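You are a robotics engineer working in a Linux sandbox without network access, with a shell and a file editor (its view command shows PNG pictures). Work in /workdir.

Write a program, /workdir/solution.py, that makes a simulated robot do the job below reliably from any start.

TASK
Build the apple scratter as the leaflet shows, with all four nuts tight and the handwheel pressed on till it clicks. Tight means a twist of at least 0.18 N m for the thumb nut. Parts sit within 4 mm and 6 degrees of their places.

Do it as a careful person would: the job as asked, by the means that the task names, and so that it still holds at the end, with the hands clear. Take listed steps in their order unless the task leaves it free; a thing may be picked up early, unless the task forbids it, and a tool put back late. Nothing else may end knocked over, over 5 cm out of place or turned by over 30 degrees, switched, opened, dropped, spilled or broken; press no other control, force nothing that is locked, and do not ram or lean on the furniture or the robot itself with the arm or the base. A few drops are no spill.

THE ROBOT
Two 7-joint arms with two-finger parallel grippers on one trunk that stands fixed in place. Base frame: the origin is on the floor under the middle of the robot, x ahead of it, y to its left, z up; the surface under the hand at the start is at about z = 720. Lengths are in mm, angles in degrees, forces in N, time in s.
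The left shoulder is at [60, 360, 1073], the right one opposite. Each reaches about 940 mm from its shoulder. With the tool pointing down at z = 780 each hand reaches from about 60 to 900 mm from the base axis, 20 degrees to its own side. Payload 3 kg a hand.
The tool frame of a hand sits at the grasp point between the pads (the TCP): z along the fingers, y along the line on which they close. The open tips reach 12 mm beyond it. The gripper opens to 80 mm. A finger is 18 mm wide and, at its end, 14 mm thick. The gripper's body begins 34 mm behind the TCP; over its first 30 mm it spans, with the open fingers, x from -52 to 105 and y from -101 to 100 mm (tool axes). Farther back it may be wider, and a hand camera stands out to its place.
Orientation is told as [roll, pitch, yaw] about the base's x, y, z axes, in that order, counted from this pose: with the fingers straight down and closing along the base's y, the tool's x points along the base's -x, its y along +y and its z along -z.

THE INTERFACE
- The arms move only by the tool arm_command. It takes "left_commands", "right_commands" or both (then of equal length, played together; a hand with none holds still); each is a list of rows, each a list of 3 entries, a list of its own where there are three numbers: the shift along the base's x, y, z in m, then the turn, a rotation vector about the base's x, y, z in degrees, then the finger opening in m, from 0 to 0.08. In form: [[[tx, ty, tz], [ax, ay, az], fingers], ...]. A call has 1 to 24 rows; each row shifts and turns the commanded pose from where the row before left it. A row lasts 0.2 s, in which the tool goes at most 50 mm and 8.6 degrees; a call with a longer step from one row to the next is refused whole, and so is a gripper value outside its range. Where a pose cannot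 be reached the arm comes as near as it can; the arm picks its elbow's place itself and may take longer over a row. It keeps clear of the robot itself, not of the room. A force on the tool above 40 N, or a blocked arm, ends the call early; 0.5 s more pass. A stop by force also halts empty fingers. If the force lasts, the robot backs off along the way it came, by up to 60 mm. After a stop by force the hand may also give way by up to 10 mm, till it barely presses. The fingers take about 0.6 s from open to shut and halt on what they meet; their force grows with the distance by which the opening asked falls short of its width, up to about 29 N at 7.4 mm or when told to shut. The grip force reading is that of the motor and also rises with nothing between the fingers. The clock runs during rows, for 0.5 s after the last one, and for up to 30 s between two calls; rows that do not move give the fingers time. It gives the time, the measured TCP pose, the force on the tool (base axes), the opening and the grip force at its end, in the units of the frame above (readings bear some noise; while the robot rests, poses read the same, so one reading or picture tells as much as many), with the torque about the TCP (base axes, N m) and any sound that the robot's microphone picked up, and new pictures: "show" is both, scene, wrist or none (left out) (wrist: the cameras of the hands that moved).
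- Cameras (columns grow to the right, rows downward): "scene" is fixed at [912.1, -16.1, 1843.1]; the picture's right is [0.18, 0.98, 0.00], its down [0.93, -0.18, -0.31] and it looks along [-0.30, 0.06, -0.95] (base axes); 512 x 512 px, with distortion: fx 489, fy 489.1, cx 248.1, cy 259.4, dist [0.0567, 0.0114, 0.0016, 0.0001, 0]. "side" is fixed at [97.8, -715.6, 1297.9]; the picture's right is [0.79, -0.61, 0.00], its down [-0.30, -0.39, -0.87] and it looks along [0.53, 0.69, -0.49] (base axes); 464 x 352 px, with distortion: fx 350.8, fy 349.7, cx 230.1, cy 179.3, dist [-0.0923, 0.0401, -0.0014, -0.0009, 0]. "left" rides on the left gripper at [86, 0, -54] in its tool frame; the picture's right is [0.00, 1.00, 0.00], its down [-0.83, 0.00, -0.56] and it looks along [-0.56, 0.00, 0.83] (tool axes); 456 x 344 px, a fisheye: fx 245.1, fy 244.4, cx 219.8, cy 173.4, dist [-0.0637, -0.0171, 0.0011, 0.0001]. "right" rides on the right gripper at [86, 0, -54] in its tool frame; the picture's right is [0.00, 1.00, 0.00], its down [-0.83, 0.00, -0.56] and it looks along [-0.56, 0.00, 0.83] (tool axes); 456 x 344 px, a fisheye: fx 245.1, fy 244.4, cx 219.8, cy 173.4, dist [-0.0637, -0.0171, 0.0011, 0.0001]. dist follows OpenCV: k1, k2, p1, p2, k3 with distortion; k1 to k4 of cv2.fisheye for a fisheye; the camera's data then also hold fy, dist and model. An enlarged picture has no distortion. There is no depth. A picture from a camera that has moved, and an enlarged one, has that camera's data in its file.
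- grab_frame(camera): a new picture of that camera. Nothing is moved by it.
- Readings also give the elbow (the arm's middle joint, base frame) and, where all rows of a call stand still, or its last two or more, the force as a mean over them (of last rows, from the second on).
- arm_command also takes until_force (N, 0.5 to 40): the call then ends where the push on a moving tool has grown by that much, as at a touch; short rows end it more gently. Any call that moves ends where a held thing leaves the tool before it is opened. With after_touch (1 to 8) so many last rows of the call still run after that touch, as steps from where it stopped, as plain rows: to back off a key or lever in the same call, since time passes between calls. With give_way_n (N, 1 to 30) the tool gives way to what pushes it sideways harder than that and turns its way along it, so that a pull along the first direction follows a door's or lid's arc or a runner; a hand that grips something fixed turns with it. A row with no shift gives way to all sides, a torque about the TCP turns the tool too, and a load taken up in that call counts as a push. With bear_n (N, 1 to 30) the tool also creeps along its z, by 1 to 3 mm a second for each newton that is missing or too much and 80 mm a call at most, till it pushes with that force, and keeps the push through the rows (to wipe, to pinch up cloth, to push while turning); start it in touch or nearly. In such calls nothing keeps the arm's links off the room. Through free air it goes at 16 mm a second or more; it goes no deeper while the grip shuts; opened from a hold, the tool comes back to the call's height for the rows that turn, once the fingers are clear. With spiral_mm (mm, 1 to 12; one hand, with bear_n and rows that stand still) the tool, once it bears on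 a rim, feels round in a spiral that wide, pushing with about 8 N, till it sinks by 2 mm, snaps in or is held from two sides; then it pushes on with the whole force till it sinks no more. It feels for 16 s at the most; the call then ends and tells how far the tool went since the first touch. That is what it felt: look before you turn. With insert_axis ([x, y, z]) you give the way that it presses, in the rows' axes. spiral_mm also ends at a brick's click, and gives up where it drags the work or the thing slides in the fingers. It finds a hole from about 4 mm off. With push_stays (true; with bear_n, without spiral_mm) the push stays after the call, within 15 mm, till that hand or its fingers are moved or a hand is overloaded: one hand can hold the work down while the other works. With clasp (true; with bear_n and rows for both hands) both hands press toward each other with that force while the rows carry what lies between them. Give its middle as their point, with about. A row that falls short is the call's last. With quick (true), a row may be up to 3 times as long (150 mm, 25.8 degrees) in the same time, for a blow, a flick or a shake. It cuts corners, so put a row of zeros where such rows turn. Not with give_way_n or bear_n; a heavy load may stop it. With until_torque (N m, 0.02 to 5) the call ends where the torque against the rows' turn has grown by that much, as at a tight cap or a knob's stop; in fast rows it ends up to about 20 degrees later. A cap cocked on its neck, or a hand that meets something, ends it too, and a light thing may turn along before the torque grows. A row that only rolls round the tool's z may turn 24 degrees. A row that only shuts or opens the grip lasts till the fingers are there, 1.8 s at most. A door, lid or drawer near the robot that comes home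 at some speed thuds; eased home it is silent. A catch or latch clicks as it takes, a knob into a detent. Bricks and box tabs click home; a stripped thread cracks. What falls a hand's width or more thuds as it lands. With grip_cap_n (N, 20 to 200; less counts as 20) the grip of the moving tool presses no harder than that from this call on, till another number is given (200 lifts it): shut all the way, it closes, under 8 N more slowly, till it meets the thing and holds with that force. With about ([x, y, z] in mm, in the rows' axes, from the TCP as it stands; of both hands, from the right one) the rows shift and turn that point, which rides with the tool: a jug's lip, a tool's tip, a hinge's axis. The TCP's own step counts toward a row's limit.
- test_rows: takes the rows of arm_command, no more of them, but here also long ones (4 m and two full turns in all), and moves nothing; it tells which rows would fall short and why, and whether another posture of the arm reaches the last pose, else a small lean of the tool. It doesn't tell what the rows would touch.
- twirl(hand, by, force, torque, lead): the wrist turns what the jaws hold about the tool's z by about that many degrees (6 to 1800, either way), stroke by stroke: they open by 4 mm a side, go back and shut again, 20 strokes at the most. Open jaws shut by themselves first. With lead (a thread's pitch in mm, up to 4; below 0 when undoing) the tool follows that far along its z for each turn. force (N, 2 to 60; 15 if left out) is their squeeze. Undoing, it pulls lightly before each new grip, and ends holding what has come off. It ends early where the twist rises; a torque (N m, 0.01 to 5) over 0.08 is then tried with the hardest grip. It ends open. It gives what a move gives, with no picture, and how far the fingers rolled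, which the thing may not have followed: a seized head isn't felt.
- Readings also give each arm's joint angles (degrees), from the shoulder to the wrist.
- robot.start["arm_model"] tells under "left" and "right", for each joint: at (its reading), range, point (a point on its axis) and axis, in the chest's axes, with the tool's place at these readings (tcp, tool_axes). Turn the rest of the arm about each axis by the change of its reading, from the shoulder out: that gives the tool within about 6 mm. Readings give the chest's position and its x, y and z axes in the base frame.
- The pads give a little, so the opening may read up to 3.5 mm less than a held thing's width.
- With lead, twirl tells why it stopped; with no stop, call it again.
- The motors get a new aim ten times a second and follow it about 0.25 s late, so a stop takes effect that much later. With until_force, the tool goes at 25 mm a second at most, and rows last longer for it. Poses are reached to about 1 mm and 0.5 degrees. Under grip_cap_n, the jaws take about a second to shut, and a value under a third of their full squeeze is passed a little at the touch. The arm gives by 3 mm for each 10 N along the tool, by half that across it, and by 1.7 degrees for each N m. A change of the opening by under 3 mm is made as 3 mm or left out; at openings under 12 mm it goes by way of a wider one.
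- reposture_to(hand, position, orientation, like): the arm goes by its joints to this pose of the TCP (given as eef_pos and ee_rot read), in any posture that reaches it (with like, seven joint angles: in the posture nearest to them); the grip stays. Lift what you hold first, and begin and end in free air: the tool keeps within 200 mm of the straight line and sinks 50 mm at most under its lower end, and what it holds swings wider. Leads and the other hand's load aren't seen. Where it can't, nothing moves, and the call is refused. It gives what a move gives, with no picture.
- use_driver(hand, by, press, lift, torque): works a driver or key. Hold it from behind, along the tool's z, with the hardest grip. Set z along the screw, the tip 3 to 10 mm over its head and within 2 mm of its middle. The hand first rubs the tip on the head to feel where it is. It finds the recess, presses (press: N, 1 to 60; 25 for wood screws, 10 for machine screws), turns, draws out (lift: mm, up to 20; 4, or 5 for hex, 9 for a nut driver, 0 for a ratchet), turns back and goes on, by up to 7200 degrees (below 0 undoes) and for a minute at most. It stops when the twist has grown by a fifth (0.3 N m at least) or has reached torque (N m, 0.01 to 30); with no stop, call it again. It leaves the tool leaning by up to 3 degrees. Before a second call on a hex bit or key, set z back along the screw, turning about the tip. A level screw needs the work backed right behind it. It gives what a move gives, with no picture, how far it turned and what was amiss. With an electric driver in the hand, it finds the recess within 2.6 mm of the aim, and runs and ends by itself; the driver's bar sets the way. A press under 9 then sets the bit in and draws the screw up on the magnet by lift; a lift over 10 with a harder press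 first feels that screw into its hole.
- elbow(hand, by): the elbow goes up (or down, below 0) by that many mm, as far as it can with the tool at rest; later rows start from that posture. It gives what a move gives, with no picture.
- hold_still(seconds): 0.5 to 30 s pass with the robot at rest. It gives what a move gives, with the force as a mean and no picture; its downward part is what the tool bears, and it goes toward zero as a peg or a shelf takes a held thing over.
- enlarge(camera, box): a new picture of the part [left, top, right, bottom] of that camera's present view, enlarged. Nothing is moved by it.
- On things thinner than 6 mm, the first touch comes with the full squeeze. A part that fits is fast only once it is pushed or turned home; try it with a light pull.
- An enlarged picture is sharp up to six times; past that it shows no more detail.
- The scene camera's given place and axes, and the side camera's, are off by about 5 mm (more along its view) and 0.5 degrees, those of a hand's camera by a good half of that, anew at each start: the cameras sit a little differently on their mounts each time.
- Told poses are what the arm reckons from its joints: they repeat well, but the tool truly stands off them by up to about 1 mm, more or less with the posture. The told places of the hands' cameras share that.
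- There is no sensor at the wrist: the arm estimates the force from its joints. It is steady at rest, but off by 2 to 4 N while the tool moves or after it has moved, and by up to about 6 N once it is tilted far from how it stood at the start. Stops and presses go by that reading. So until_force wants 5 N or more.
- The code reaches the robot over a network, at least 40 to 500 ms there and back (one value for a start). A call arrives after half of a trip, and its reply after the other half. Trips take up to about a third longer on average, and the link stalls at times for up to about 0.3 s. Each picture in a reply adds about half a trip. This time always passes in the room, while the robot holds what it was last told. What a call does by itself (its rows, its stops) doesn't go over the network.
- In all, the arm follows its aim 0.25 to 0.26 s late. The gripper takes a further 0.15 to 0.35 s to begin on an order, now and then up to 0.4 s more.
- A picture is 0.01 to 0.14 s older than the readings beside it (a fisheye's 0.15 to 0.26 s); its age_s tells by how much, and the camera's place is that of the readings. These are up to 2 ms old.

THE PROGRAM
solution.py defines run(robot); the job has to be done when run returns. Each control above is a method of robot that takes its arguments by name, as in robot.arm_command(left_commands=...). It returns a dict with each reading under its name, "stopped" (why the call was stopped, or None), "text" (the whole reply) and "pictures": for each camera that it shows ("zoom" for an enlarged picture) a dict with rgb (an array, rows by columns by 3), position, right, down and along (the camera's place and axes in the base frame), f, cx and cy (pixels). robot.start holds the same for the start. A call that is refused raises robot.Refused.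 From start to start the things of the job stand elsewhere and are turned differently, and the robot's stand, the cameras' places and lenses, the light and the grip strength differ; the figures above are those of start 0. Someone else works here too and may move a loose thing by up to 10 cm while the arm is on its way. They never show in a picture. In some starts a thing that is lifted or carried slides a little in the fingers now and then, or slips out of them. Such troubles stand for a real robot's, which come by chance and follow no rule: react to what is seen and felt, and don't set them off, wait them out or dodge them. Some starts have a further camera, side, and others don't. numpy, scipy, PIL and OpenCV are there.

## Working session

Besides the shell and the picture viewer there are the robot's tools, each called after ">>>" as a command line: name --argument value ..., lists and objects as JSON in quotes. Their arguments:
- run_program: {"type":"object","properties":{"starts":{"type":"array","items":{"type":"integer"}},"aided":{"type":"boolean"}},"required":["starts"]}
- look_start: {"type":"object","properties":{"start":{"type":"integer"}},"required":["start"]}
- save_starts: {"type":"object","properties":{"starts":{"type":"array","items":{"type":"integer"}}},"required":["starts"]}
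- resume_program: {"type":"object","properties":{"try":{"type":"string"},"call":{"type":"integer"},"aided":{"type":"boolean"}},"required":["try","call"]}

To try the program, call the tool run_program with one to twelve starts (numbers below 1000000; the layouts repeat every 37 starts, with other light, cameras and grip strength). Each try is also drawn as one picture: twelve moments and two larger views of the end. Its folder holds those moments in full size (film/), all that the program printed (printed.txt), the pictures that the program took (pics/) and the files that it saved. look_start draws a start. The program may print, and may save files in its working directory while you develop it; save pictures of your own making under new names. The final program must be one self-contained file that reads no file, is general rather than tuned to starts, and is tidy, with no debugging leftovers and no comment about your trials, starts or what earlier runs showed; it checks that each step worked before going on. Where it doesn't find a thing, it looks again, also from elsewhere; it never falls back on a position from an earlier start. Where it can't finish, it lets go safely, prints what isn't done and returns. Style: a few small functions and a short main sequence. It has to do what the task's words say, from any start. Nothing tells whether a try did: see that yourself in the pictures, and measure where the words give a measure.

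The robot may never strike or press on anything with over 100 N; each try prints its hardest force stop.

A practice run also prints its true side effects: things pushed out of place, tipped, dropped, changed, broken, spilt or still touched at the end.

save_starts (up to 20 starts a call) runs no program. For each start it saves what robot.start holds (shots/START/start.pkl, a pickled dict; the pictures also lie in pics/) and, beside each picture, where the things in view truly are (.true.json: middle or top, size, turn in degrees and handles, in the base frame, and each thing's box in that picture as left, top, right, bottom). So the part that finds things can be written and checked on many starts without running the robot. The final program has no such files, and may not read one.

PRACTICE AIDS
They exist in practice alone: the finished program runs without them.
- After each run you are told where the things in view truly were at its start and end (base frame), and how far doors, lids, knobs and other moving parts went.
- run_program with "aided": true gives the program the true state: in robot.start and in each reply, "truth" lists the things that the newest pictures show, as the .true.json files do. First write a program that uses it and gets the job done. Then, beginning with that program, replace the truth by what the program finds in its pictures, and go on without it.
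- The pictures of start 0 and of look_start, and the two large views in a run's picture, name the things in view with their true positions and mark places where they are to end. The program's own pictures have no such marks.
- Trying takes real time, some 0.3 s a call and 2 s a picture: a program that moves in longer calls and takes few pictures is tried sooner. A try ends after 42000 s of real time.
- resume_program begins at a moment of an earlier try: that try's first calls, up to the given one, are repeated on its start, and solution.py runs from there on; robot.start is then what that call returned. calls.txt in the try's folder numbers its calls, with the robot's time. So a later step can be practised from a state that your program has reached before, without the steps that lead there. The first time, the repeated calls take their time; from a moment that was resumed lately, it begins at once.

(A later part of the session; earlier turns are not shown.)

```bash
cd /workdir; cat runs/030_start119/log.txt | cut -c1-220 | sed -n 1,200p; cat dev/xlog.py
```

```text
[50 79s]    #1 calibrate [ 1.76  2.92  0.    0.    0.   -0.05] m=0.73/5.21 [-1.87 -0.82 -0.96 -0.16  0.08  0.19] [ 1.12 -1.    2.86 -0.33  0.26  0.03]
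[54 86s] FOUND [] built 0 base (592.1 -74.8 720.3 | -0.0 0.0 -92.4) hopper(636,-419,150) cheek(589,163,95) cheek(578,64,-79) dish(612,365,30) board(550,210,0) board(550,250,0) drum(742,174,-90) rail(591,-257,90) rail(357
[54 86s] STAGE nut right score 10.0 from (755.0 -93.8 720.0 | -0.0 -0.0 0.0) tool (757.9 -94.6 742.3 | 0.0 10.0 -15.0) open 38 l10 o0 c0 t0 to (380.1 140.1 720.0 | 0.0 0.0 0.0)
[62 122s]    #2 sight [-0.23  0.11 -0.05  0.    0.    0.  ] m=0.83/0.46
[69 134s]    #3 feel gap 26.6 [-0.09  0.65 -0.77 -0.03 -0.2   0.  ] m=0.92/0.34
[75 149s]    #4 feel gap 26.6 [-0.05 -0.09  0.05 -0.02 -0.03 -0.01] m=0.94/0.34
[78 155s]       arm_command in ['lay_down'] STOP stopped in row 8 (right hand): the force on the tool changed by as much as was asked; the commanded pose now lies on the row's line, as far along as the tool go heard None
[81 159s]    #5 sight [-0.41  0.33 -0.02  0.    0.    0.  ] m=0.86/0.46
[81 159s] STAGE nut right score 9.2 from (708.8 -205.7 719.9 | -0.0 -0.0 0.0) tool (710.3 -208.3 742.3 | 8.0 -10.0 120.0) open 38 l-10 o0 c-8 t0 to (419.9 -100.1 720.0 | 0.0 0.0 180.0)
[85 171s]    #6 sight [-0.47 -0.24  0.03  0.    0.   -0.  ] m=0.91/0.52
[94 187s]    #7 feel gap 25.2 [ 0.53  0.38 -1.61 -0.07  0.    0.01] m=0.88/0.36
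[101 203s]    #8 feel gap 25.2 [ 0.5   0.13 -0.16 -0.07  0.13  0.02] m=0.94/0.36
[104 210s]       arm_command in ['lay_down'] STOP stopped in row 9 (right hand): the force on the tool changed by as much as was asked; the commanded pose now lies on the row's line, as far along as the tool go heard Non
[107 213s]    #9 sight [ 0.48  0.13 -0.04 -0.    0.   -0.  ] m=0.89/0.52
[107 213s] STAGE bush right score 8.6 from (717.5 -261.1 719.6 | -0.0 -0.0 12.7) tool (720.4 -260.4 744.0 | -0.0 10.0 12.7) open 44 l10 o0 c0 t0 to (420.0 -20.0 720.0 | 0.0 0.0 45.0)
[113 227s]    #10 sight [ 0.31 -0.    0.1   0.   -0.   -1.58] m=0.92/0.34
[122 243s]    #11 feel gap 31.6 [ 1.36 -0.21 -0.71  0.15 -0.43 -0.83] m=0.91/0.24
[128 258s]    #12 feel gap 31.6 [ 0.3   0.03  0.08  0.    0.2  -0.52] m=0.93/0.24
[131 265s]       arm_command in ['lay_down'] STOP stopped in row 8 (right hand): the force on the tool changed by as much as was asked; the commanded pose now lies on the row's line, as far along as the tool go heard Non
[134 269s]    #13 sight [ 0.33 -0.05 -0.01  0.   -0.    0.4 ] m=0.92/0.36
[134 269s] STAGE nut right score 8.0 from (625.6 -210.6 719.9 | -0.0 -0.0 -0.0) tool (627.1 -216.3 743.8 | -8.0 30.0 -75.0) open 38 l30 o0 c8 t0 to (440.1 -359.9 720.0 | 0.0 0.0 0.0)
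[139 281s]    #14 sight [ 0.35 -0.56 -0.03 -0.   -0.   -0.  ] m=0.81/0.36
[145 290s]    #15 feel gap 25.2 [ 0.5  -0.09 -0.46 -0.07  0.42 -0.08] m=0.80/0.24
[149 298s]    #16 feel gap 25.2 [ 0.08 -0.02 -0.18 -0.08  0.05 -0.09] m=0.84/0.24
[152 304s]       arm_command in ['lay_down'] STOP stopped in row 7 (right hand): the force on the tool changed by as much as was asked; the commanded pose now lies on the row's line, as far along as the tool go heard Non
[155 308s]    #17 sight [ 0.15  1.3  -0.03  0.   -0.   -0.  ] m=0.86/0.33
[155 308s] STAGE bush right score 7.5 from (309.1 -293.2 719.8 | -0.0 0.0 16.7) tool (310.9 -299.0 745.8 | -0.0 40.0 -73.3) open 38 l40 o0 c0 t0 to (400.0 -480.0 720.0 | 0.0 0.0 0.0)
[159 316s]    #18 sight [ 0.81 -0.83  0.05  0.   -0.    2.69] m=0.88/0.26
[166 328s]    #19 feel gap 25.8 [ 0.06  0.04  0.09 -0.13  1.13 -0.09] m=0.91/0.21
[170 340s]       drift -57 -> -0 z 779 [ -4. -32.  -0. 155. -23.  61. -42.] [-16.  11.   0. 160. -74.  21.   8.]
[171 342s]       arm_command in ['travel', 'must_go'] STOP stopped in row 8 (right hand): the held thing left the tool; the commanded pose is now the measured one heard thud F [-0.3, -1.3, 0.2] T [0.02, 0.01, 0.1] at [38
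[171 342s] TROUBLE in travel the right hand was stopped: stopped in row 8 (right hand): the held thing left the tool; the commanded pose is now the measured one
[195 385s]    #20 survey [ 0.12 -0.01  0.02  0.   -0.    0.11] m=0.68/4.48
[195 385s] GUESSES bush 0.65(554,-429,7,90) 0.58(554,-429,7,180) 0.56(554,-429,7,90) 0.52(554,-429,7,0) 0.37(707,-450,0,90) 0.36(707,-450,0,90) 0.35(695,-474,0,90)
[207 407s] BEST bush (545.2 -417.9 743.5 | 149.5 -90.0 0.0) m=0.70/1.17
[207 407s] FOUND [] built 0 base (592.1 -74.9 720.3 | 0.0 0.0 -92.3) hopper(636,-419,150) cheek(589,163,95) cheek(578,64,-79) dish(612,365,30) board(550,210,0) board(550,250,0) drum(742,174,-90) rail(591,-257,90) rail(35
[207 407s] STAGE wheel right score 5.9 from (910.7 -374.7 720.0 | -0.0 -0.0 46.0) tool (905.8 -371.3 747.9 | -0.0 30.0 146.0) open 40 l30 o0 c0 t0 to (381.2 -501.2 720.0 | 0.0 0.0 135.0)
[211 437s]    #21 sight [-0.15 -0.43  0.21 -0.    0.   -0.26] m=0.75/0.50
[217 446s]    #22 feel gap 25.2 [ 1.19  0.37  0.18 -0.23 -0.56  0.22] m=0.70/0.42
[226 467s]    #23 feel gap 25.2 [-0.33 -0.1  -0.12 -0.15 -0.1  -0.07] m=0.74/0.42
[230 476s]       arm_command in ['lay_down'] STOP stopped in row 7 (right hand): the force on the tool changed by as much as was asked; the commanded pose now lies on the row's line, as far along as the tool go heard Non
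[233 480s]    #24 sight [-0.64 -1.01  0.15 -0.   -0.   -0.  ] m=0.69/0.49
[233 480s] STAGE bush right score 0.0 from (545.2 -417.9 743.5 | 149.5 -90.0 0.0) tool (552.1 -422.0 751.9 | 0.0 -20.0 -30.5) open 44 l-20 o0 c0 t0 to (353.0 80.0 733.0 | 0.0 -90.0 0.0)
[235 510s]       drift 31 -> 5 z 860 [ -2.  -5.   5. 164.  -4.  18.  80.] [  3.  -5.   0. 164.  -5.  18.  81.]
[238 514s]    #25 sight [-1.57  0.25 -0.57 -0.   -0.    0.66] m=0.78/0.40
[240 517s]       arm_command in ['pick', 'descend'] STOP stopped in row 2 (right hand): the force on the tool changed by as much as was asked; the commanded pose now lies on the row's line, as far along as the tool go he
[242 519s]       arm_command in ['pick', 'descend'] STOP stopped in row 1 (right hand): the force on the tool changed by as much as was asked; the commanded pose now lies on the row's line, as far along as the tool go he
[243 520s] TROUBLE in pick the hand does not get at the bush
[267 556s]    #26 survey [ 0.04 -0.21  0.09  0.    0.   -0.04] m=0.67/5.63
[267 556s] GUESSES bush 0.67(554,-429,7,90) 0.64(551,-429,7,180) 0.61(554,-429,7,90) 0.60(554,-429,7,0) 0.14(536,-420,0,0) 0.16(689,-483,0,90) 0.14(560,192,20,90)
[277 575s] BEST bush (545.3 -418.6 743.1 | 149.9 -90.0 0.0) m=0.70/1.16
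[277 575s] FOUND [] built 0 base (591.9 -74.9 720.4 | 0.0 0.0 -92.3) hopper(636,-419,150) cheek(589,163,95) cheek(578,64,-79) dish(612,365,30) board(550,210,0) board(550,250,0) drum(742,174,-90) rail(591,-257,90) rail(35
[277 575s] STAGE bush right score -0.2 from (545.3 -418.6 743.1 | 149.9 -90.0 0.0) tool (552.2 -422.6 751.5 | -0.0 20.0 149.9) open 44 l20 o0 c0 t0 to (349.2 -289.2 733.0 | -45.0 -90.0 0.0)
[281 611s]       drift -16 -> 14 z 875 [ -27.   10.   14.  145.  -54.   10. -111.] [-15.  11.   0. 141. -70.   8. -95.]
[283 613s]    #27 sight [-0.69 -0.49 -0.1   0.    0.   -0.4 ] m=0.86/0.19
[285 615s]       arm_command in ['pick', 'descend'] STOP stopped in row 2 (right hand): the force on the tool changed by as much as was asked; the commanded pose now lies on the row's line, as far along as the tool go he
[288 626s] TROUBLE in pick the right hand falls short
[318 681s]    #28 survey [-0.2   0.07 -0.17 -0.   -0.    0.09] m=0.66/1.80
[318 681s] GUESSES bush 0.66(554,-426,7,90) 0.58(554,-429,7,180) 0.58(554,-426,7,90) 0.53(554,-429,7,0) 0.23(554,-408,0,90) 0.39(578,264,20,0) 0.33(560,261,20,180)
[329 698s] BEST bush (544.9 -418.5 743.7 | 151.4 -90.0 0.0) m=0.74/1.30
[329 698s] FOUND [] built 0 base (592.0 -74.8 720.2 | 0.0 0.0 -92.2) hopper(636,-419,150) cheek(589,163,95) cheek(578,64,-79) dish(612,365,30) board(550,210,0) board(550,250,0) drum(742,174,-90) rail(591,-257,90) rail(35
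[329 698s] STAGE bush right score 0.1 from (544.9 -418.5 743.7 | 151.4 -90.0 0.0) tool (551.9 -422.4 752.0 | 7.4 -19.9 -28.6) open 44 l-20 o-0 c-7 t0 to (353.0 80.0 733.0 | 0.0 -90.0 0.0)
[334 738s]       drift -8 -> -16 z 863 [ 15.  14. -16. 146.  37.   2. -27.] [  2.  14.   0. 143.  53.  -0. -43.]
[338 742s]    #29 sight [-1.65  0.12 -0.49 -0.   -0.   -0.18] m=0.82/0.41
[340 745s]       arm_command in ['pick', 'descend'] STOP stopped in row 2 (right hand): the force on the tool changed by as much as was asked; the commanded pose now lies on the row's line, as far along as the tool go he
[342 747s]       arm_command in ['pick', 'descend'] STOP stopped in row 1 (right hand): the force on the tool changed by as much as was asked; the commanded pose now lies on the row's line, as far along as the tool go he
[343 748s] TROUBLE in pick the hand does not get at the bush
[369 784s]    #30 survey [-0.06  0.27 -0.08  0.    0.   -0.13] m=0.66/5.15
[369 784s] GUESSES bush 0.73(557,-426,7,90) 0.66(557,-429,7,90) 0.66(554,-429,7,180) 0.62(554,-426,7,0) 0.26(557,-408,0,90) 0.26(593,249,20,90) 0.19(605,207,20,0)
[382 803s] BEST bush (545.6 -418.9 743.0 | 151.1 -90.0 0.0) m=0.74/1.21
[382 803s] FOUND [] built 0 base (592.3 -74.7 720.1 | 0.0 0.0 -92.3) hopper(636,-419,150) cheek(589,163,95) cheek(578,64,-79) dish(612,365,30) board(550,210,0) board(550,250,0) drum(742,174,-90) rail(591,-257,90) rail(35
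[382 803s] STAGE bush right score -0.3 from (545.6 -418.9 743.0 | 151.1 -90.0 0.0) tool (552.6 -422.7 751.3 | -7.9 20.0 151.1) open 44 l20 o-0 c8 t0 to (349.2 -289.2 733.0 | -45.0 -90.0 0.0)
[385 824s]    #31 sight [ 0.03 -0.97 -0.08  0.    0.   -0.14] m=0.84/0.27
[387 826s]       arm_command in ['pick', 'descend'] STOP stopped in row 2 (right hand): the force on the tool changed by as much as was asked; the commanded pose now lies on the row's line, as far along as the tool go he
[389 829s]       arm_command in ['pick', 'descend'] STOP stopped in row 1 (right hand): the force on the tool changed by as much as was asked; the commanded pose now lies on the row's line, as far along as the tool go he
[390 830s] TROUBLE in pick the hand does not get at the bush
[416 879s]    #32 survey [ 0.22 -0.15  0.22  0.    0.    0.09] m=0.67/4.50
[416 879s] GUESSES bush 0.65(557,-429,7,90) 0.59(554,-429,7,180) 0.55(554,-429,7,90) 0.54(554,-429,7,0) 0.34(701,-465,0,90) 0.32(701,-462,0,90) 0.32(701,-465,0,180)
[428 901s] BEST bush (546.2 -418.4 743.0 | 150.9 -90.0 0.0) m=0.75/1.31
[428 901s] FOUND [] built 0 base (592.1 -74.9 720.4 | 0.0 0.0 -92.3) hopper(636,-419,150) cheek(589,163,95) cheek(578,64,-79) dish(612,365,30) board(550,210,0) board(550,250,0) drum(742,174,-90) rail(591,-257,90) rail(35
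[428 901s] STAGE bush right score -4.5 from (546.2 -418.4 743.0 | 150.9 -90.0 0.0) tool (553.1 -422.3 751.3 | 7.5 -20.0 -29.1) open 44 l-20 o-0 c-8 t0 to (353.0 80.0 733.0 | 0.0 -90.0 0.0)
[432 938s]       drift -11 -> -2 z 863 [ -6. -13.  -2. 144.  -1.  29.   3.] [-17.  14.   0. 143. -54.   0.  48.]
[435 942s]    #33 sight [-1.48 -0.25 -0.42 -0.   -0.    0.39] m=0.88/0.41
[437 944s]       arm_command in ['pick', 'descend'] STOP stopped in row 2 (right hand): the force on the tool changed by as much as was asked; the commanded pose now lies on the row's line, as far along as the tool go he
[439 947s]       arm_command in ['pick', 'descend'] STOP stopped in row 1 (right hand): the force on the tool changed by as much as was asked; the commanded pose now lies on the row's line, as far along as the tool go he
[440 948s] TROUBLE in pick the hand does not get at the bush
[465 985s]    #34 survey [ 0.07 -0.17  0.15  0.    0.   -0.09] m=0.68/5.65
[465 985s] GUESSES bush 0.69(557,-429,7,90) 0.65(554,-429,7,180) 0.63(557,-429,7,90) 0.62(554,-429,7,0) 0.19(557,-408,0,90) 0.25(698,-471,0,90) 0.24(707,-450,0,90)
[476 1004s] BEST bush (546.3 -418.8 743.2 | 151.3 -90.0 0.0) m=0.76/1.30
[476 1004s] FOUND [] built 0 base (591.9 -75.0 720.5 | 0.0 0.0 -92.3) hopper(636,-419,150) cheek(589,163,95) cheek(578,64,-79) dish(612,365,30) board(550,210,0) board(550,250,0) drum(742,174,-90) rail(591,-257,90) rail(3
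[476 1004s] STAGE bush right score -4.9 from (546.3 -418.8 743.2 | 151.3 -90.0 0.0) tool (553.4 -422.6 751.5 | -7.9 20.0 151.3) open 44 l20 o-0 c8 t0 to (349.2 -289.2 733.0 | -45.0 -90.0 0.0)
[479 1026s]    #35 sight [-0.06 -1.39 -0.07 -0.    0.   -0.27] m=0.84/0.28
[481 1028s]       arm_command in ['pick', 'descend'] STOP stopped in row 2 (right hand): the force on the tool changed by as much as was asked; the commanded pose now lies on the row's line, as far along as the tool go h
[483 1030s]       arm_command in ['pick', 'descend'] STOP stopped in row 1 (right hand): the force on the tool changed by as much as was asked; the commanded pose now lies on the row's line, as far along as the tool go h
[484 1031s] TROUBLE in pick the hand does not get at the bush
[510 1074s]    #36 survey [-0.35 -0.01 -0.21 -0.    0.    0.11] m=0.67/1.81
[510 1074s] GUESSES bush 0.65(554,-426,7,90) 0.58(554,-426,7,90) 0.58(554,-429,7,180) 0.52(554,-429,7,0) 0.39(575,264,20,0) 0.33(551,261,20,180) 0.31(581,273,0,0)
[523 1093s] BEST bush (546.4 -419.1 743.5 | 151.3 -90.0 0.0) m=0.75/1.28
[523 1093s] FOUND [] built 0 base (591.9 -74.6 720.3 | 0.0 0.0 -92.2) hopper(636,-419,150) cheek(589,163,95) cheek(578,64,-79) dish(612,365,30) board(550,210,0) board(550,250,0) drum(742,174,-90) rail(591,-257,90) rail(3
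[523 1093s] FIT dish left score 6.4 from (612.5 365.5 719.7 | -0.0 -0.0 30.1) tool (637.1 405.1 744.7 | 0.0 -0.0 -59.9) open 24 l0 o0 c0 t0 to (591.9 -74.6 735.3 | 0.0 0.0 87.8)
[527 1115s]    #37 sight [-2.39  0.09  0.2  -0.    0.   -0.01] m=0.83/0.64
[537 1133s]    #38 feel gap 2.5 [ 0.41  0.01  0.01  0.03 -0.71 -0.  ] m=0.89/0.45
[538 1136s]       arm_command in ['travel', 'must_go'] STOP stopped in row 6 (left hand): the held thing left the tool; the commanded pose is now the measured one heard None F [1.7, 0.8, 0.7] T [0.01, 0.23, -0.11] at [63
[538 1136s] TROUBLE in travel the left hand was stopped: stopped in row 6 (left hand): the held thing left the tool; the commanded pose is now the measured one
[564 1171s]    #39 survey [ 0.04  0.33 -0.12  0.    0.   -0.13] m=0.66/5.15
[564 1171s] GUESSES dish 0.64(614,366,0,0) 0.55(614,390,0,0) 0.52(632,375,0,0) 0.53(623,348,0,0) 0.51(596,381,0,0) 0.46(644,345,0,0) 0.40(592,-75,15,0)
[571 1185s]       drift 26 -> 26 z 1010 [-19.   2.  26. 126.  -1.  52.  78.] [  8.   1.   0. 126.  -0.  52.  78.]
[581 1197s] BEST dish (610.1 364.2 720.6 | 0.0 0.0 29.7) m=0.81/2.17
[581 1197s] FOUND [] built 0 base (592.3 -74.7 720.2 | 0.0 0.0 -92.4) hopper(636,-419,150) cheek(589,163,95) cheek(578,64,-79) board(550,210,0) board(550,250,0) drum(742,174,-90) rail(591,-257,90) rail(357,-73,2) nut(780
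[581 1197s] FIT dish left score 6.4 from (610.1 364.2 720.6 | 0.0 0.0 29.7) tool (635.0 403.7 745.6 | -0.0 0.0 -60.3) open 24 l0 o0 c0 t0 to (592.3 -74.7 735.2 | 0.0 0.0 87.6)
[586 1210s]    #40 sight [ 0.21  0.94 -0.24  0.   -0.    0.01] m=0.83/0.54
[593 1221s]    #41 feel gap 2.5 [ 0.02 -0.31 -0.04  0.01 -0.59 -0.16] m=0.88/0.40
< truncated lines 113-124 >
... 22.]
[630 1295s]    #49 sight [ 0.26  0.4   0.14  0.   -0.    0.01] m=0.83/0.31
[636 1304s]    #50 feel gap 19.9 [ 0.79  0.08 15.37  0.   -0.16  0.27] m=0.87/0.18
[636 1304s] TROUBLE in pick the cheek has slid too far in the fingers
[639 1308s]    #51 feel gap 19.9 [ 0.17  0.15 -0.03 -0.    0.07 -0.03] m=0.83/0.18
[643 1317s]       arm_command in ['lay_down'] STOP stopped in row 9 (right hand): the force on the tool changed by as much as was asked; the commanded pose now lies on the row's line, as far along as the tool go heard No
[646 1320s]    #52 sight [ 0.71  0.01  0.09  0.   -0.    0.42] m=0.85/0.31
[672 1356s]    #53 survey [ 0.03  0.29  0.45  0.    0.   -0.02] m=0.68/4.55
[672 1356s] FOUND [] built 1 base (592.6 -74.7 720.6 | 0.0 0.0 -92.3) hopper(636,-419,150) cheek(589,163,95) board(550,210,0) board(550,250,0) drum(742,174,-90) rail(591,-257,90) rail(357,-73,2) nut(780,-251,-0) nut(380,
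[672 1356s] FIT cheek right score 8.1 from (578.9 64.9 720.1 | 0.0 -0.0 -78.6) tool (556.3 60.3 808.1 | -0.0 -0.0 11.4) open 30 l0 o0 c0 t0 to (595.0 -14.7 740.6 | 0.0 0.0 87.7)
[675 1365s]    #54 sight [-0.19  0.02  0.01  0.   -0.    0.  ] m=0.84/0.30
[681 1374s]    #55 feel gap 19.9 [ 0.82  0.1  -0.11  0.03 -0.26  0.33] m=0.86/0.19
[687 1387s]    #56 feel gap 19.9 [-0.36 -0.17 -0.07 -0.    0.02 -0.  ] m=0.84/0.19
[690 1391s]    #57 aim [ 0.19  0.34 -0.56  0.   -0.    0.06] m=0.72/0.33 [ 0.09 -0.22  0.09 -0.    0.2  -0.  ] m=0.85/0.19
[692 1394s]    #58 aim [ 0.1  -0.26 -0.15 -0.   -0.    0.02] m=0.72/0.33 [ 0.18  0.   -0.01  0.    0.02  0.03] m=0.86/0.19
[697 1403s]    #59 aim [ 0.13 -0.18 -0.15 -0.01 -0.   -0.04] m=0.69/0.33 [-0.33  0.07  0.06  0.   -0.02  0.  ] m=0.86/0.19
[703 1414s]    #60 feel gap 19.9 [ 0.33  0.24 -0.17  0.   -0.13 -0.  ] m=0.85/0.19
[703 1414s]       off seat [  0.18  -0.15 137.12   0.07  -0.13  -0.19] F [0.1, 0.2, -2.0]
[706 1421s]    #61 feel gap 19.9 [-0.34  0.24  0.22  0.01 -0.6   0.09] m=0.81/0.10
[706 1421s]       off seat [ 0.17  0.34  0.94  0.67  0.06 -0.18] F [0.1, -0.5, 3.5]
[709 1426s]    #62 confirm [-0.7   0.64  0.83 -0.01  0.01 -0.08] m=0.73/0.49 [ 0.45  1.17  0.11 -0.05  0.14 -0.12] m=0.86/0.27
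[709 1426s] FIT cheek right score 7.5 from (589.1 162.7 719.5 | -0.0 0.0 95.1) tool (566.2 160.6 807.5 | -0.0 -0.0 5.1) open 30 l0 o0 c0 t0 to (590.0 -135.1 739.8 | 0.0 0.0 -92.3)
[715 1440s]    #63 sight [ 0.74 -0.29  0.17  0.   -0.    0.07] m=0.85/0.31
[725 1458s]    #64 feel gap 19.9 [ 0.51  0.2  -0.66  0.02 -0.23  0.02] m=0.88/0.18
[731 1471s]    #65 feel gap 19.9 [ 0.15 -0.23  0.03 -0.03 -0.03  0.05] m=0.86/0.18
[735 1478s]    #66 aim [-0.81  0.14 -0.13  0.01  0.01 -0.36] m=0.70/0.28 [0.01 0.21 0.18 0.   0.16 0.07] m=0.86/0.18
[737 1480s]    #67 aim [-0.31 -0.14 -0.06  0.01  0.01  0.01] m=0.72/0.28 [-0.06 -0.13  0.   -0.    0.03 -0.07] m=0.86/0.18
[738 1480s]    #68 aim [-0.07 -0.01 -0.08  0.01  0.01  0.01] m=0.72/0.28 [-0.01 -0.02  0.02 -0.   -0.01  0.  ] m=0.86/0.18
[744 1491s]    #69 feel gap 19.9 [-0.05  0.13  0.07 -0.   -0.11 -0.03] m=0.85/0.18
[744 1491s]       off seat [  0.35  -0.81 137.42  -0.09  -0.11   0.13] F [-0.7, 0.0, -2.1]
[747 1499s]    #70 feel gap 19.9 [ 0.08  0.12  0.08  0.03 -0.01  0.02] m=0.87/0.10
[747 1499s]       off seat [ 0.22 -0.01  0.51 -0.   -0.08  0.21] F [-0.3, -0.9, 0.6]
[750 1503s]    #71 confirm [ 0.85  0.38  0.79 -0.01 -0.01  0.04] m=0.69/0.39 [-0.49 -0.08  0.71  0.11 -0.01  0.21] m=0.89/0.26
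[750 1503s] FIT bush left score 5.6 from (420.3 -20.0 720.0 | 0.0 -0.0 45.4) tool (420.3 -20.0 743.0 | 0.0 0.0 -44.6) open 38 l0 o0 c0 t0 to (595.3 -14.0 813.5 | 0.0 0.0 -92.6)
[758 1526s]       drift 27 -> 14 z 897 [ 20.  -3.  14. 152.   2.  31.   0.] [ 33.  -3.   0. 152.   1.  31.   1.]
[762 1530s]    #72 sight [ 0.55 -0.55  0.1   0.    0.   -0.11] m=0.90/0.36
[768 1539s]    #73 feel gap 25.8 [ 0.51  0.07 -0.8  -0.08 -0.41  0.05] m=0.89/0.28
[772 1548s]    #74 feel gap 25.8 [ 0.43 -0.36 -0.33  0.    0.14  0.04] m=0.92/0.28
[774 1551s]    #75 aim [ 0.7  -0.43  0.35  0.03 -0.02  0.  ] m=0.69/0.30 [ 0.08 -0.08  0.09  0.01  0.24 -0.01] m=0.84/0.27
[779 1560s]    #76 aim [-0.08 -0.13 -0.04  0.03  0.   -0.09] m=0.68/0.27 [ 0.03 -0.04  0.29  0.    0.11 -0.  ] m=0.82/0.28
[784 1569s]    #77 aim [ 0.04 -0.05 -0.    0.03  0.    0.02] m=0.68/0.27 [-0.02 -0.24  0.01  0.01  0.09 -0.04] m=0.82/0.28
[790 1580s]    #78 feel gap 25.8 [ 0.2   0.57 -0.37  0.01 -0.55  0.15] m=0.90/0.27
[790 1580s]       off seat [-0.74  0.33 22.67  0.87 -0.06 -0.1 ] F [0.2, 2.4, 0.9]
[791 1582s]       arm_command in ['carry_out', 'insert'] STOP stopped in row 8 (left hand): the force on the tool changed by as much as was asked; the commanded pose now lies on the row's line, as far along as the tool g
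[792 1582s]    #79 feel gap 25.8 [-0.62 -0.16  0.53  0.01  0.12 -0.01] m=0.97/0.19
[792 1582s]       off seat [-0.55  0.37  0.65  0.66 -0.07 -0.09] F [0.7, 0.5, 3.5]
[795 1586s]    #80 confirm [-0.33  0.06 -0.04  0.03 -0.    0.07] m=0.72/0.35 [ 0.49  0.55 -1.03  0.1   0.72 -0.51] m=0.81/0.29
[795 1586s] TROUBLE in next_move no way to take a bush to its place
[821 1632s]    #81 survey [-0.51  0.11  0.62  0.   -0.    0.18] m=0.65/2.44
[821 1632s] FOUND [] built 4 base (592.0 -74.0 720.4 | 0.0 0.0 -92.5) hopper(636,-419,150) board(550,210,0) board(550,250,0) drum(742,174,-90) rail(591,-257,90) rail(357,-73,2) nut(780,-251,-0) nut(380,140,0) nut(420,-10
[821 1632s] TROUBLE in next_move no way to take a bush to its place
[845 1684s]    #82 survey [ 0.42  0.1   0.06  0.   -0.   -0.07] m=0.65/2.35
[845 1684s] FOUND [] built 4 base (592.1 -74.5 720.5 | 0.0 0.0 -92.6) hopper(636,-419,150) board(550,210,0) board(550,250,0) drum(742,174,-90) rail(591,-257,90) rail(357,-73,2) nut(780,-251,-0) nut(380,140,0) nut(420,-10
[845 1684s] TROUBLE in next_move no way to take a bush to its place
[868 1730s]    #83 survey [ 0.11  0.11 -0.03  0.   -0.    0.04] m=0.67/2.73
[868 1730s] FOUND [] built 4 base (592.2 -74.6 720.5 | 0.0 0.0 -92.6) hopper(636,-419,150) board(550,210,0) board(550,250,0) drum(742,174,-90) rail(591,-257,90) rail(357,-73,2) nut(780,-251,-0) nut(380,140,0) nut(420,-10
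[868 1730s] TROUBLE in next_move no way to take a bush to its place
[893 1777s]    #84 survey [-0.54  0.03  0.11  0.   -0.    0.08] m=0.66/0.95
[893 1777s] FOUND [] built 4 base (592.2 -74.0 720.6 | 0.0 0.0 -92.5) hopper(636,-419,150) board(550,210,0) board(550,250,0) drum(742,174,-90) rail(591,-257,90) rail(357,-73,2) nut(780,-251,-0) nut(380,140,0) nut(420,-10
[893 1777s] TROUBLE in next_move no way to take a bush to its place
[919 1821s]    #85 survey [ 0.16 -0.2  -0.12  0.   -0.   -0.01] m=0.65/2.44
[919 1821s] FOUND [] built 4 base (592.0 -74.2 720.5 | 0.0 0.0 -92.5) hopper(636,-419,150) board(550,210,0) board(550,250,0) drum(742,174,-90) rail(591,-257,90) rail(357,-73,2) nut(780,-251,-0) nut(380,140,0) nut(420,-10
[919 1821s] TROUBLE in next_move no way to take a bush to its place
[942 1873s]    #86 survey [ 0.27  0.2   0.03  0.   -0.   -0.05] m=0.65/2.33
[942 1873s] FOUND [] built 4 base (592.2 -74.5 720.5 | 0.0 0.0 -92.5) hopper(636,-419,150) board(550,210,0) board(550,250,0) drum(742,174,-90) rail(591,-257,90) rail(357,-73,2) nut(780,-251,-0) nut(380,140,0) nut(420,-10
[942 1873s] TROUBLE in next_move no way to take a bush to its place
[963 1918s]    #87 survey [ 0.05 -0.23  0.18  0.    0.   -0.02] m=0.67/2.73
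[963 1918s] FOUND [] built 4 base (592.0 -74.5 720.7 | 0.0 0.0 -92.6) hopper(636,-419,150) board(550,210,0) board(550,250,0) drum(742,174,-90) rail(591,-257,90) rail(357,-73,2) nut(780,-251,-0) nut(380,140,0) nut(420,-10
[963 1918s] TROUBLE in next_move no way to take a bush to its place
[988 1966s]    #88 survey [-0.35  0.45  0.02  0.   -0.    0.09] m=0.66/0.93
[988 1966s] FOUND [] built 4 base (592.5 -74.2 720.7 | 0.0 0.0 -92.5) hopper(636,-419,150) board(550,210,0) board(550,250,0) drum(742,174,-90) rail(591,-257,90) rail(357,-73,2) nut(780,-251,-0) nut(380,140,0) nut(420,-10
[988 1966s] TROUBLE in next_move no way to take a bush to its place
[1013 2010s]    #89 survey [ 0.14 -0.3  -0.1   0.   -0.   -0.05] m=0.65/2.44
[1013 2010s] FOUND [] built 4 base (592.2 -74.3 720.6 | 0.0 0.0 -92.5) hopper(636,-419,150) board(550,210,0) board(550,250,0) drum(742,174,-90) rail(591,-257,90) rail(357,-73,2) nut(780,-251,-0) nut(380,140,0) nut(420,-1
[1013 2010s] TROUBLE in next_move no way to take a bush to its place
[1039 2064s]    #90 survey [ 0.06  0.08 -0.08  0.   -0.   -0.02] m=0.65/2.34
[1039 2064s] FOUND [] built 4 base (592.2 -74.4 720.5 | 0.0 0.0 -92.5) hopper(636,-419,150) board(550,210,0) board(550,250,0) drum(742,174,-90) rail(591,-257,90) rail(357,-73,2) nut(780,-251,-0) nut(380,140,0) nut(420,-1


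import pickle, time, sys, traceback
import warnings; warnings.simplefilter('ignore')
np.set_printoptions(suppress=True,precision=2,linewidth=220)
_log=open('log.txt','w',buffering=1); _S=dict(n=0,calls=0,t=0,link=None,arms=None,bench=None)
def log(*a): print(f'[{_S["calls"]} {_S["t"]:.0f}s]',*a,file=_log)
def show(m): return '(%.1f %.1f %.1f | %.1f %.1f %.1f)'%(*m[:3,3],*Rotation.from_matrix(m[:3,:3]).as_euler('xyz',degrees=True))
def draw(view,items,others=(),label=''):
    im=(255*(view.rgb[:,:,::-1]/255)**.75).astype(np.uint8).copy()
    for e in gather([view],items,others,2):
        w=e.nearest(np.zeros(e.count),max(0.4,e.pixel))[1]
        for q,k in zip(view.project(e.points),w):
            cv2.circle(im,(int(q[0]*16),int(q[1]*16)),12,(255,255,0) if k>.4 else (255,0,255),-1,cv2.LINE_AA,4)
    cv2.putText(im,label,(3,14),0,.45,(0,255,255))
    return im
_call=Link.call
def _logged(self,name,**a):
    try: r=_call(self,name,**a)
    except self.robot.Refused as e: log('REFUSED',name,str(e)[:200]); raise
    _S['calls']+=1; _S['t']=r.get('time_s',_S['t'])
    if 'bear_n' in a: h='left' if 'left_commands' in a else 'right'; log('      BEAR',r.get(h+'_eef_pos'),r.get(h+'_force'),' '.join(l for l in r['text'].split('\n') if 'first touch' in l or 'spiral' in l)[:260])
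    if name not in('enlarge','test_rows') and (r.get('stopped') or r.get('heard')):
        h='left' if 'left_commands' in a or a.get('hand')=='left' else 'right'
        log('     ',name,'in',[f.name for f in traceback.extract_stack()[-5:-1] if f.name not in('send','go','w')][-2:],'STOP',str(r.get('stopped'))[:160],'heard',r.get('heard'),'F',r.get(h+'_force'),'T',r.get(h+'_ft_torque'),'at',r.get(h+'_eef_pos'))
    if name=='test_rows' and 'every row' not in r['text']: log('      test_rows',r['text'][:200])
    return r
Link.call=_logged
_refine=refine
def refine(views,items,others=(),mounts=(),rounds=(1.0,0.5)):
    before=[i.pose.copy() for i in items]
    _refine(views,items,others,mounts,rounds)
    f=sys._getframe(1); who=f.f_code.co_name
    if who in('fit_turned','best_fit','judged','fit_tumbled'): return
    if who=='feel':
        L=f.f_locals
        if (L['x'],L['z'])!=SLIDES[-1][0]: return
        items=[L['item'] if L['item'].match>L['best'].match+L['margin'] else L['best']]; before=[L['tool']]; who+=' gap %.1f'%L['arm'].read('finger_gap')
    if who=='sight': before=[single(f.f_locals['part'].kind,f.f_locals['part'].pose,FLAT).pose]
    if who=='size_up': who='aim'; before=[f.f_locals['bench'].base,before[-1]]
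    _S['n']+=1
    log(f'   #{_S["n"]} {who}',*[f'{as_step(inv(b)@i.pose)} m={i.match:.2f}/{i.seen:.2f}' for b,i in zip(before,items)],*[as_step(m.pose) for m in mounts])
    if len(views)==1: cv2.imwrite(f'd{_S["n"]:03d}.jpg',draw(views[0],items[-1:] if who.startswith('feel') else items,others,f'{_S["n"]} {who}'),[1,88])
def _wrap(name,before=None,after=None):
    real=globals()[name]
    def w(*a,**k):
        if before: before(*a,**k)
        try: r=real(*a,**k)
        except Trouble as e:
            if not getattr(e,'seen',0): e.seen=1; log('TROUBLE in',name,e); _state()
            raise
        if after: after(r,*a,**k)
        return r
    globals()[name]=w
def _state():
    b,arms=_S['bench'],_S['arms']
    if b: pickle.dump(dict(base=b.base,built=b.built,thread=b.thread,loose=[(p.kind,p.pose) for p in b.loose],fixed=[(p.kind,p.pose) for p in b.fixed],mounts=[a.mount_error.pose for a in arms],shifts=[a.shifts for a in arms],openings=[a.opening for a in arms]),open(f'state_{_S["calls"]}.pkl','wb'))
def _co(arms,bench,m):
    _S.update(arms=arms,bench=bench); _state()
    if m.hold is None: return log(f'DRAG {m.part.kind} {m.arm.name} score {m.score:.1f} from {show(m.part.pose)} tool {show(m.tool@DOWN)} to {show(m.goal)}')
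    log(f'{"FIT" if m.seat is not None else "STAGE"} {m.part.kind} {m.arm.name} score {m.score:.1f} from {show(m.part.pose)} tool {show(m.tool@DOWN)} open {m.hold.opening:.0f} l{m.hold.lean:.0f} o{m.hold.aside:.0f} c{m.hold.cant:.0f} t{m.hold.turn} to {show(m.goal)}')
_wrap('carry_out',_co)
_wrap('tighten',lambda arms,b:(_state(),log('TIGHTEN',b.built[-1][1][:2,3],[window(a,b,b.built[-1][1]) for a in arms])))
_wrap('nut_height',after=lambda r,*a:log('      height %.2f'%r))
_wrap('off_seat',after=lambda r,arm,b,seat:log('      off seat',as_step(inv(b.base@seat)@arm.tool@arm.load.grip),'F',arm.read('force')))
_wrap('close_in',after=lambda r,arms,d:log('      close_in',d,[round(float(np.dot(a.read('force'),a.way)),1) for a in arms]))
def _fl(b):
    _S['bench']=b; log('FOUND',b.missing(),'built',len(b.built),'base',show(b.base),' '.join(f'{p.kind}({p.pose[0,3]:.0f},{p.pose[1,3]:.0f},{heading(p.pose):.0f})' for p in b.loose+b.fixed))
def _keep(views): return [dict(picture={**v.lens,'rgb':np.uint8(v.rgb)},mount=v.mount_error.pose,own=[w for _,w in v.own],shares=v.shares and len(views)<4 and {k:np.uint8(255*s) for k,s in v.shares.items()}) for v in views]
_wrap('first_survey',lambda arms:_S.update(arms=arms),after=lambda r,arms:_fl(r))
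_wrap('survey',after=lambda r,arms,b,k:_fl(b))
def _gs(r,b,kind,views):
    _S['bench']=b; _state(); log('GUESSES',kind,' '.join(f'{g.score:.2f}({g.place[0,3]:.0f},{g.place[1,3]:.0f},{g.place[2,3]-TABLE:.0f},{tilt(g.look.rest):.0f})' for g in r[:7]))
    pickle.dump(_keep(views),open(f'views_{_S["calls"]}.pkl','wb'))
_wrap('guesses',after=_gs)
def _bf(r,b,kind,gs,views):
    log('BEST',kind,show(r.where),'m=%.2f/%.2f'%(r.match,r.seen)); pickle.dump(_keep(views),open(f'close_{_S["calls"]}.pkl','wb'))
    ims=[cv2.resize(draw(v,[r],b.bodies(),kind),(340,340)) for v in views]; cv2.imwrite(f'best_{_S["calls"]}.jpg',np.hstack(ims))
_wrap('best_fit',after=_bf)
_st=Arm.straighten
def _st2(self):
    j=self.read('joint angles')[2]; t=self.tool; _st(self)
    if abs(j)>25 and t[2,3]<1000 or abs(self.read('joint angles')[2])>10 or self.off(t)>5: log('      drift %.0f -> %.0f'%(j,self.read('joint angles')[2]),'z %.0f'%t[2,3],np.round(self.read('joint angles')),self.posture(t).joints.round())
Arm.straighten=_st2
for _n in ('next_move','lay_down','park','travel','pick','drag'): _wrap(_n)
_run=run
def run(robot):
    t=time.process_time()
    try: _run(robot)
    except Exception as e: log('CRASH',traceback.format_exc()); print('CRASH',repr(e)[:100])
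    log('END cpu %.0f'%(time.process_time()-t))
```

```bash
cd /workdir; python3 -c "
import cv2,numpy as np
d='runs/030_start119/'
a=[cv2.imread(d+f) for f in ('d025.jpg','d027.jpg','d031.jpg')]
a=np.hstack([cv2.resize(x,(440,440)) for x in a])
b=cv2.imread(d+'best_207.jpg'); b=cv2.resize(b,(a.shape[1],int(b.shape[0]*a.shape[1]/b.shape[1])))
cv2.imwrite('/tmp/v.png',np.vstack([a,b]))"; grep -n "STOP" runs/030_start119/log.txt | grep descend | sed 's/.*heard//' ; grep -n -A22 "def gripper" dev/*.py | cut -c1-170; grep -n -B1 -A12 "hopper" dev/c_parts.py | head -60
```

```text
 None F [0.0, 0.6, 0.6] T [0.03, 0.03, 0.19] at [550.7, -421.2, 791.4]
 None F [-0.6, -0.2, 2.2] T [0.08, 0.01, 0.31] at [550.8, -422.1, 791.8]
 None F [-1.6, 0.5, -0.4] T [-0.08, 0.0, 0.22] at [552.1, -422.9, 792.4]
 None F [-0.8, 0.6, 1.4] T [0.1, 0.06, 0.29] at [551.0, -422.8, 788.4]
 None F [-1.8, -0.1, 1.8] T [0.02, 0.07, 0.29] at [551.0, -422.2, 788.4]
 None F [-0.3, -0.2, 0.6] T [0.03, 0.18, 0.23] at [552.4, -423.2, 788.5]
 None F [-1.1, 0.1, 0.7] T [0.03, 0.08, 0.29] at [552.1, -423.2, 788.4]
 None F [-0.7, -0.3, 2.2] T [0.1, 0.11, 0.3] at [552.6, -421.8, 788.1]
 None F [-1.1, 0.4, 0.9] T [-0.03, 0.07, 0.3] at [551.6, -422.1, 788.2]
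 None F [-0.6, -0.6, 0.9] T [0.06, 0.07, 0.42] at [553.5, -423.1, 788.3]
 None F [0.1, 0.6, 1.0] T [-0.01, 0.12, 0.24] at [553.4, -423.1, 788.6]
dev/c_parts.py:133:def gripper(gap, shapes=HAND):
dev/c_parts.py-134-    finger, body = shapes
dev/c_parts.py-135-    return [(finger, pose(y=gap / 2)), (finger, pose(y=-gap / 2, yaw=180)), (body, np.eye(4))]
55-
56:def hopper_shape():
57-    s = Shape(0.6, 4).box((-71, 71), (-95, 95), (0, 8)).holes(RODS, 8, 4.7)
58-    levels = ((45, 36.5, 8), (63.5, 38.2, 62))
59-    for side in (1, -1):
60-        s.solid([(end * x, side * (y - wall), z) for end in (1, -1) for wall in (0, 5.2) for x, y, z in levels])
61-        s.solid([(side * (x - wall), end * (y - 5.2), z) for end in (1, -1) for wall in (0, 5.2) for x, y, z in levels])
62-    return s.done()
63-
64-
65-def nut_shape():
66-    return Shape(0.3, 1.5).rod((0, 0, 0), (0, 0, 9), 9.4).rod((0, 0, 9), (0, 0, 22), 13.2).holes([(0, 0)], 22, 4.2).done()
67-
68-
--
92-SHAPES = dict(base=base_shape(), dish=dish_shape(), cheek=cheek_shape(), bush=bush_shape(), board=board_shape(),
93:              drum=drum_shape(), rail=rail_shape(), hopper=hopper_shape(), nut=nut_shape(), wheel=wheel_shape(),
94-              leaflet=leaflet_shape(),
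95-              rack=Shape().box((-70, 70), (-15, 15), (-8, 14)).done(),
96-              cradle=Shape().box((-75, 75), (-31, 31), (-38, -28)).box((49, 69), (-22, 22), (-28, 7), 'x').done())
97-
98-
99-def lowered(shape, where):
100-    """The pose shifted so that the shape rests on the level zero, with its middle over the origin."""
101-    return pose(*-carry(where, shape.centre)[:2], -carry(where, shape.corners)[:, 2].min()) @ where
102-
103-
104-def lying(kind, *angles):
105-    return lowered(SHAPES[kind], pose(0, 0, 0, *angles))
```

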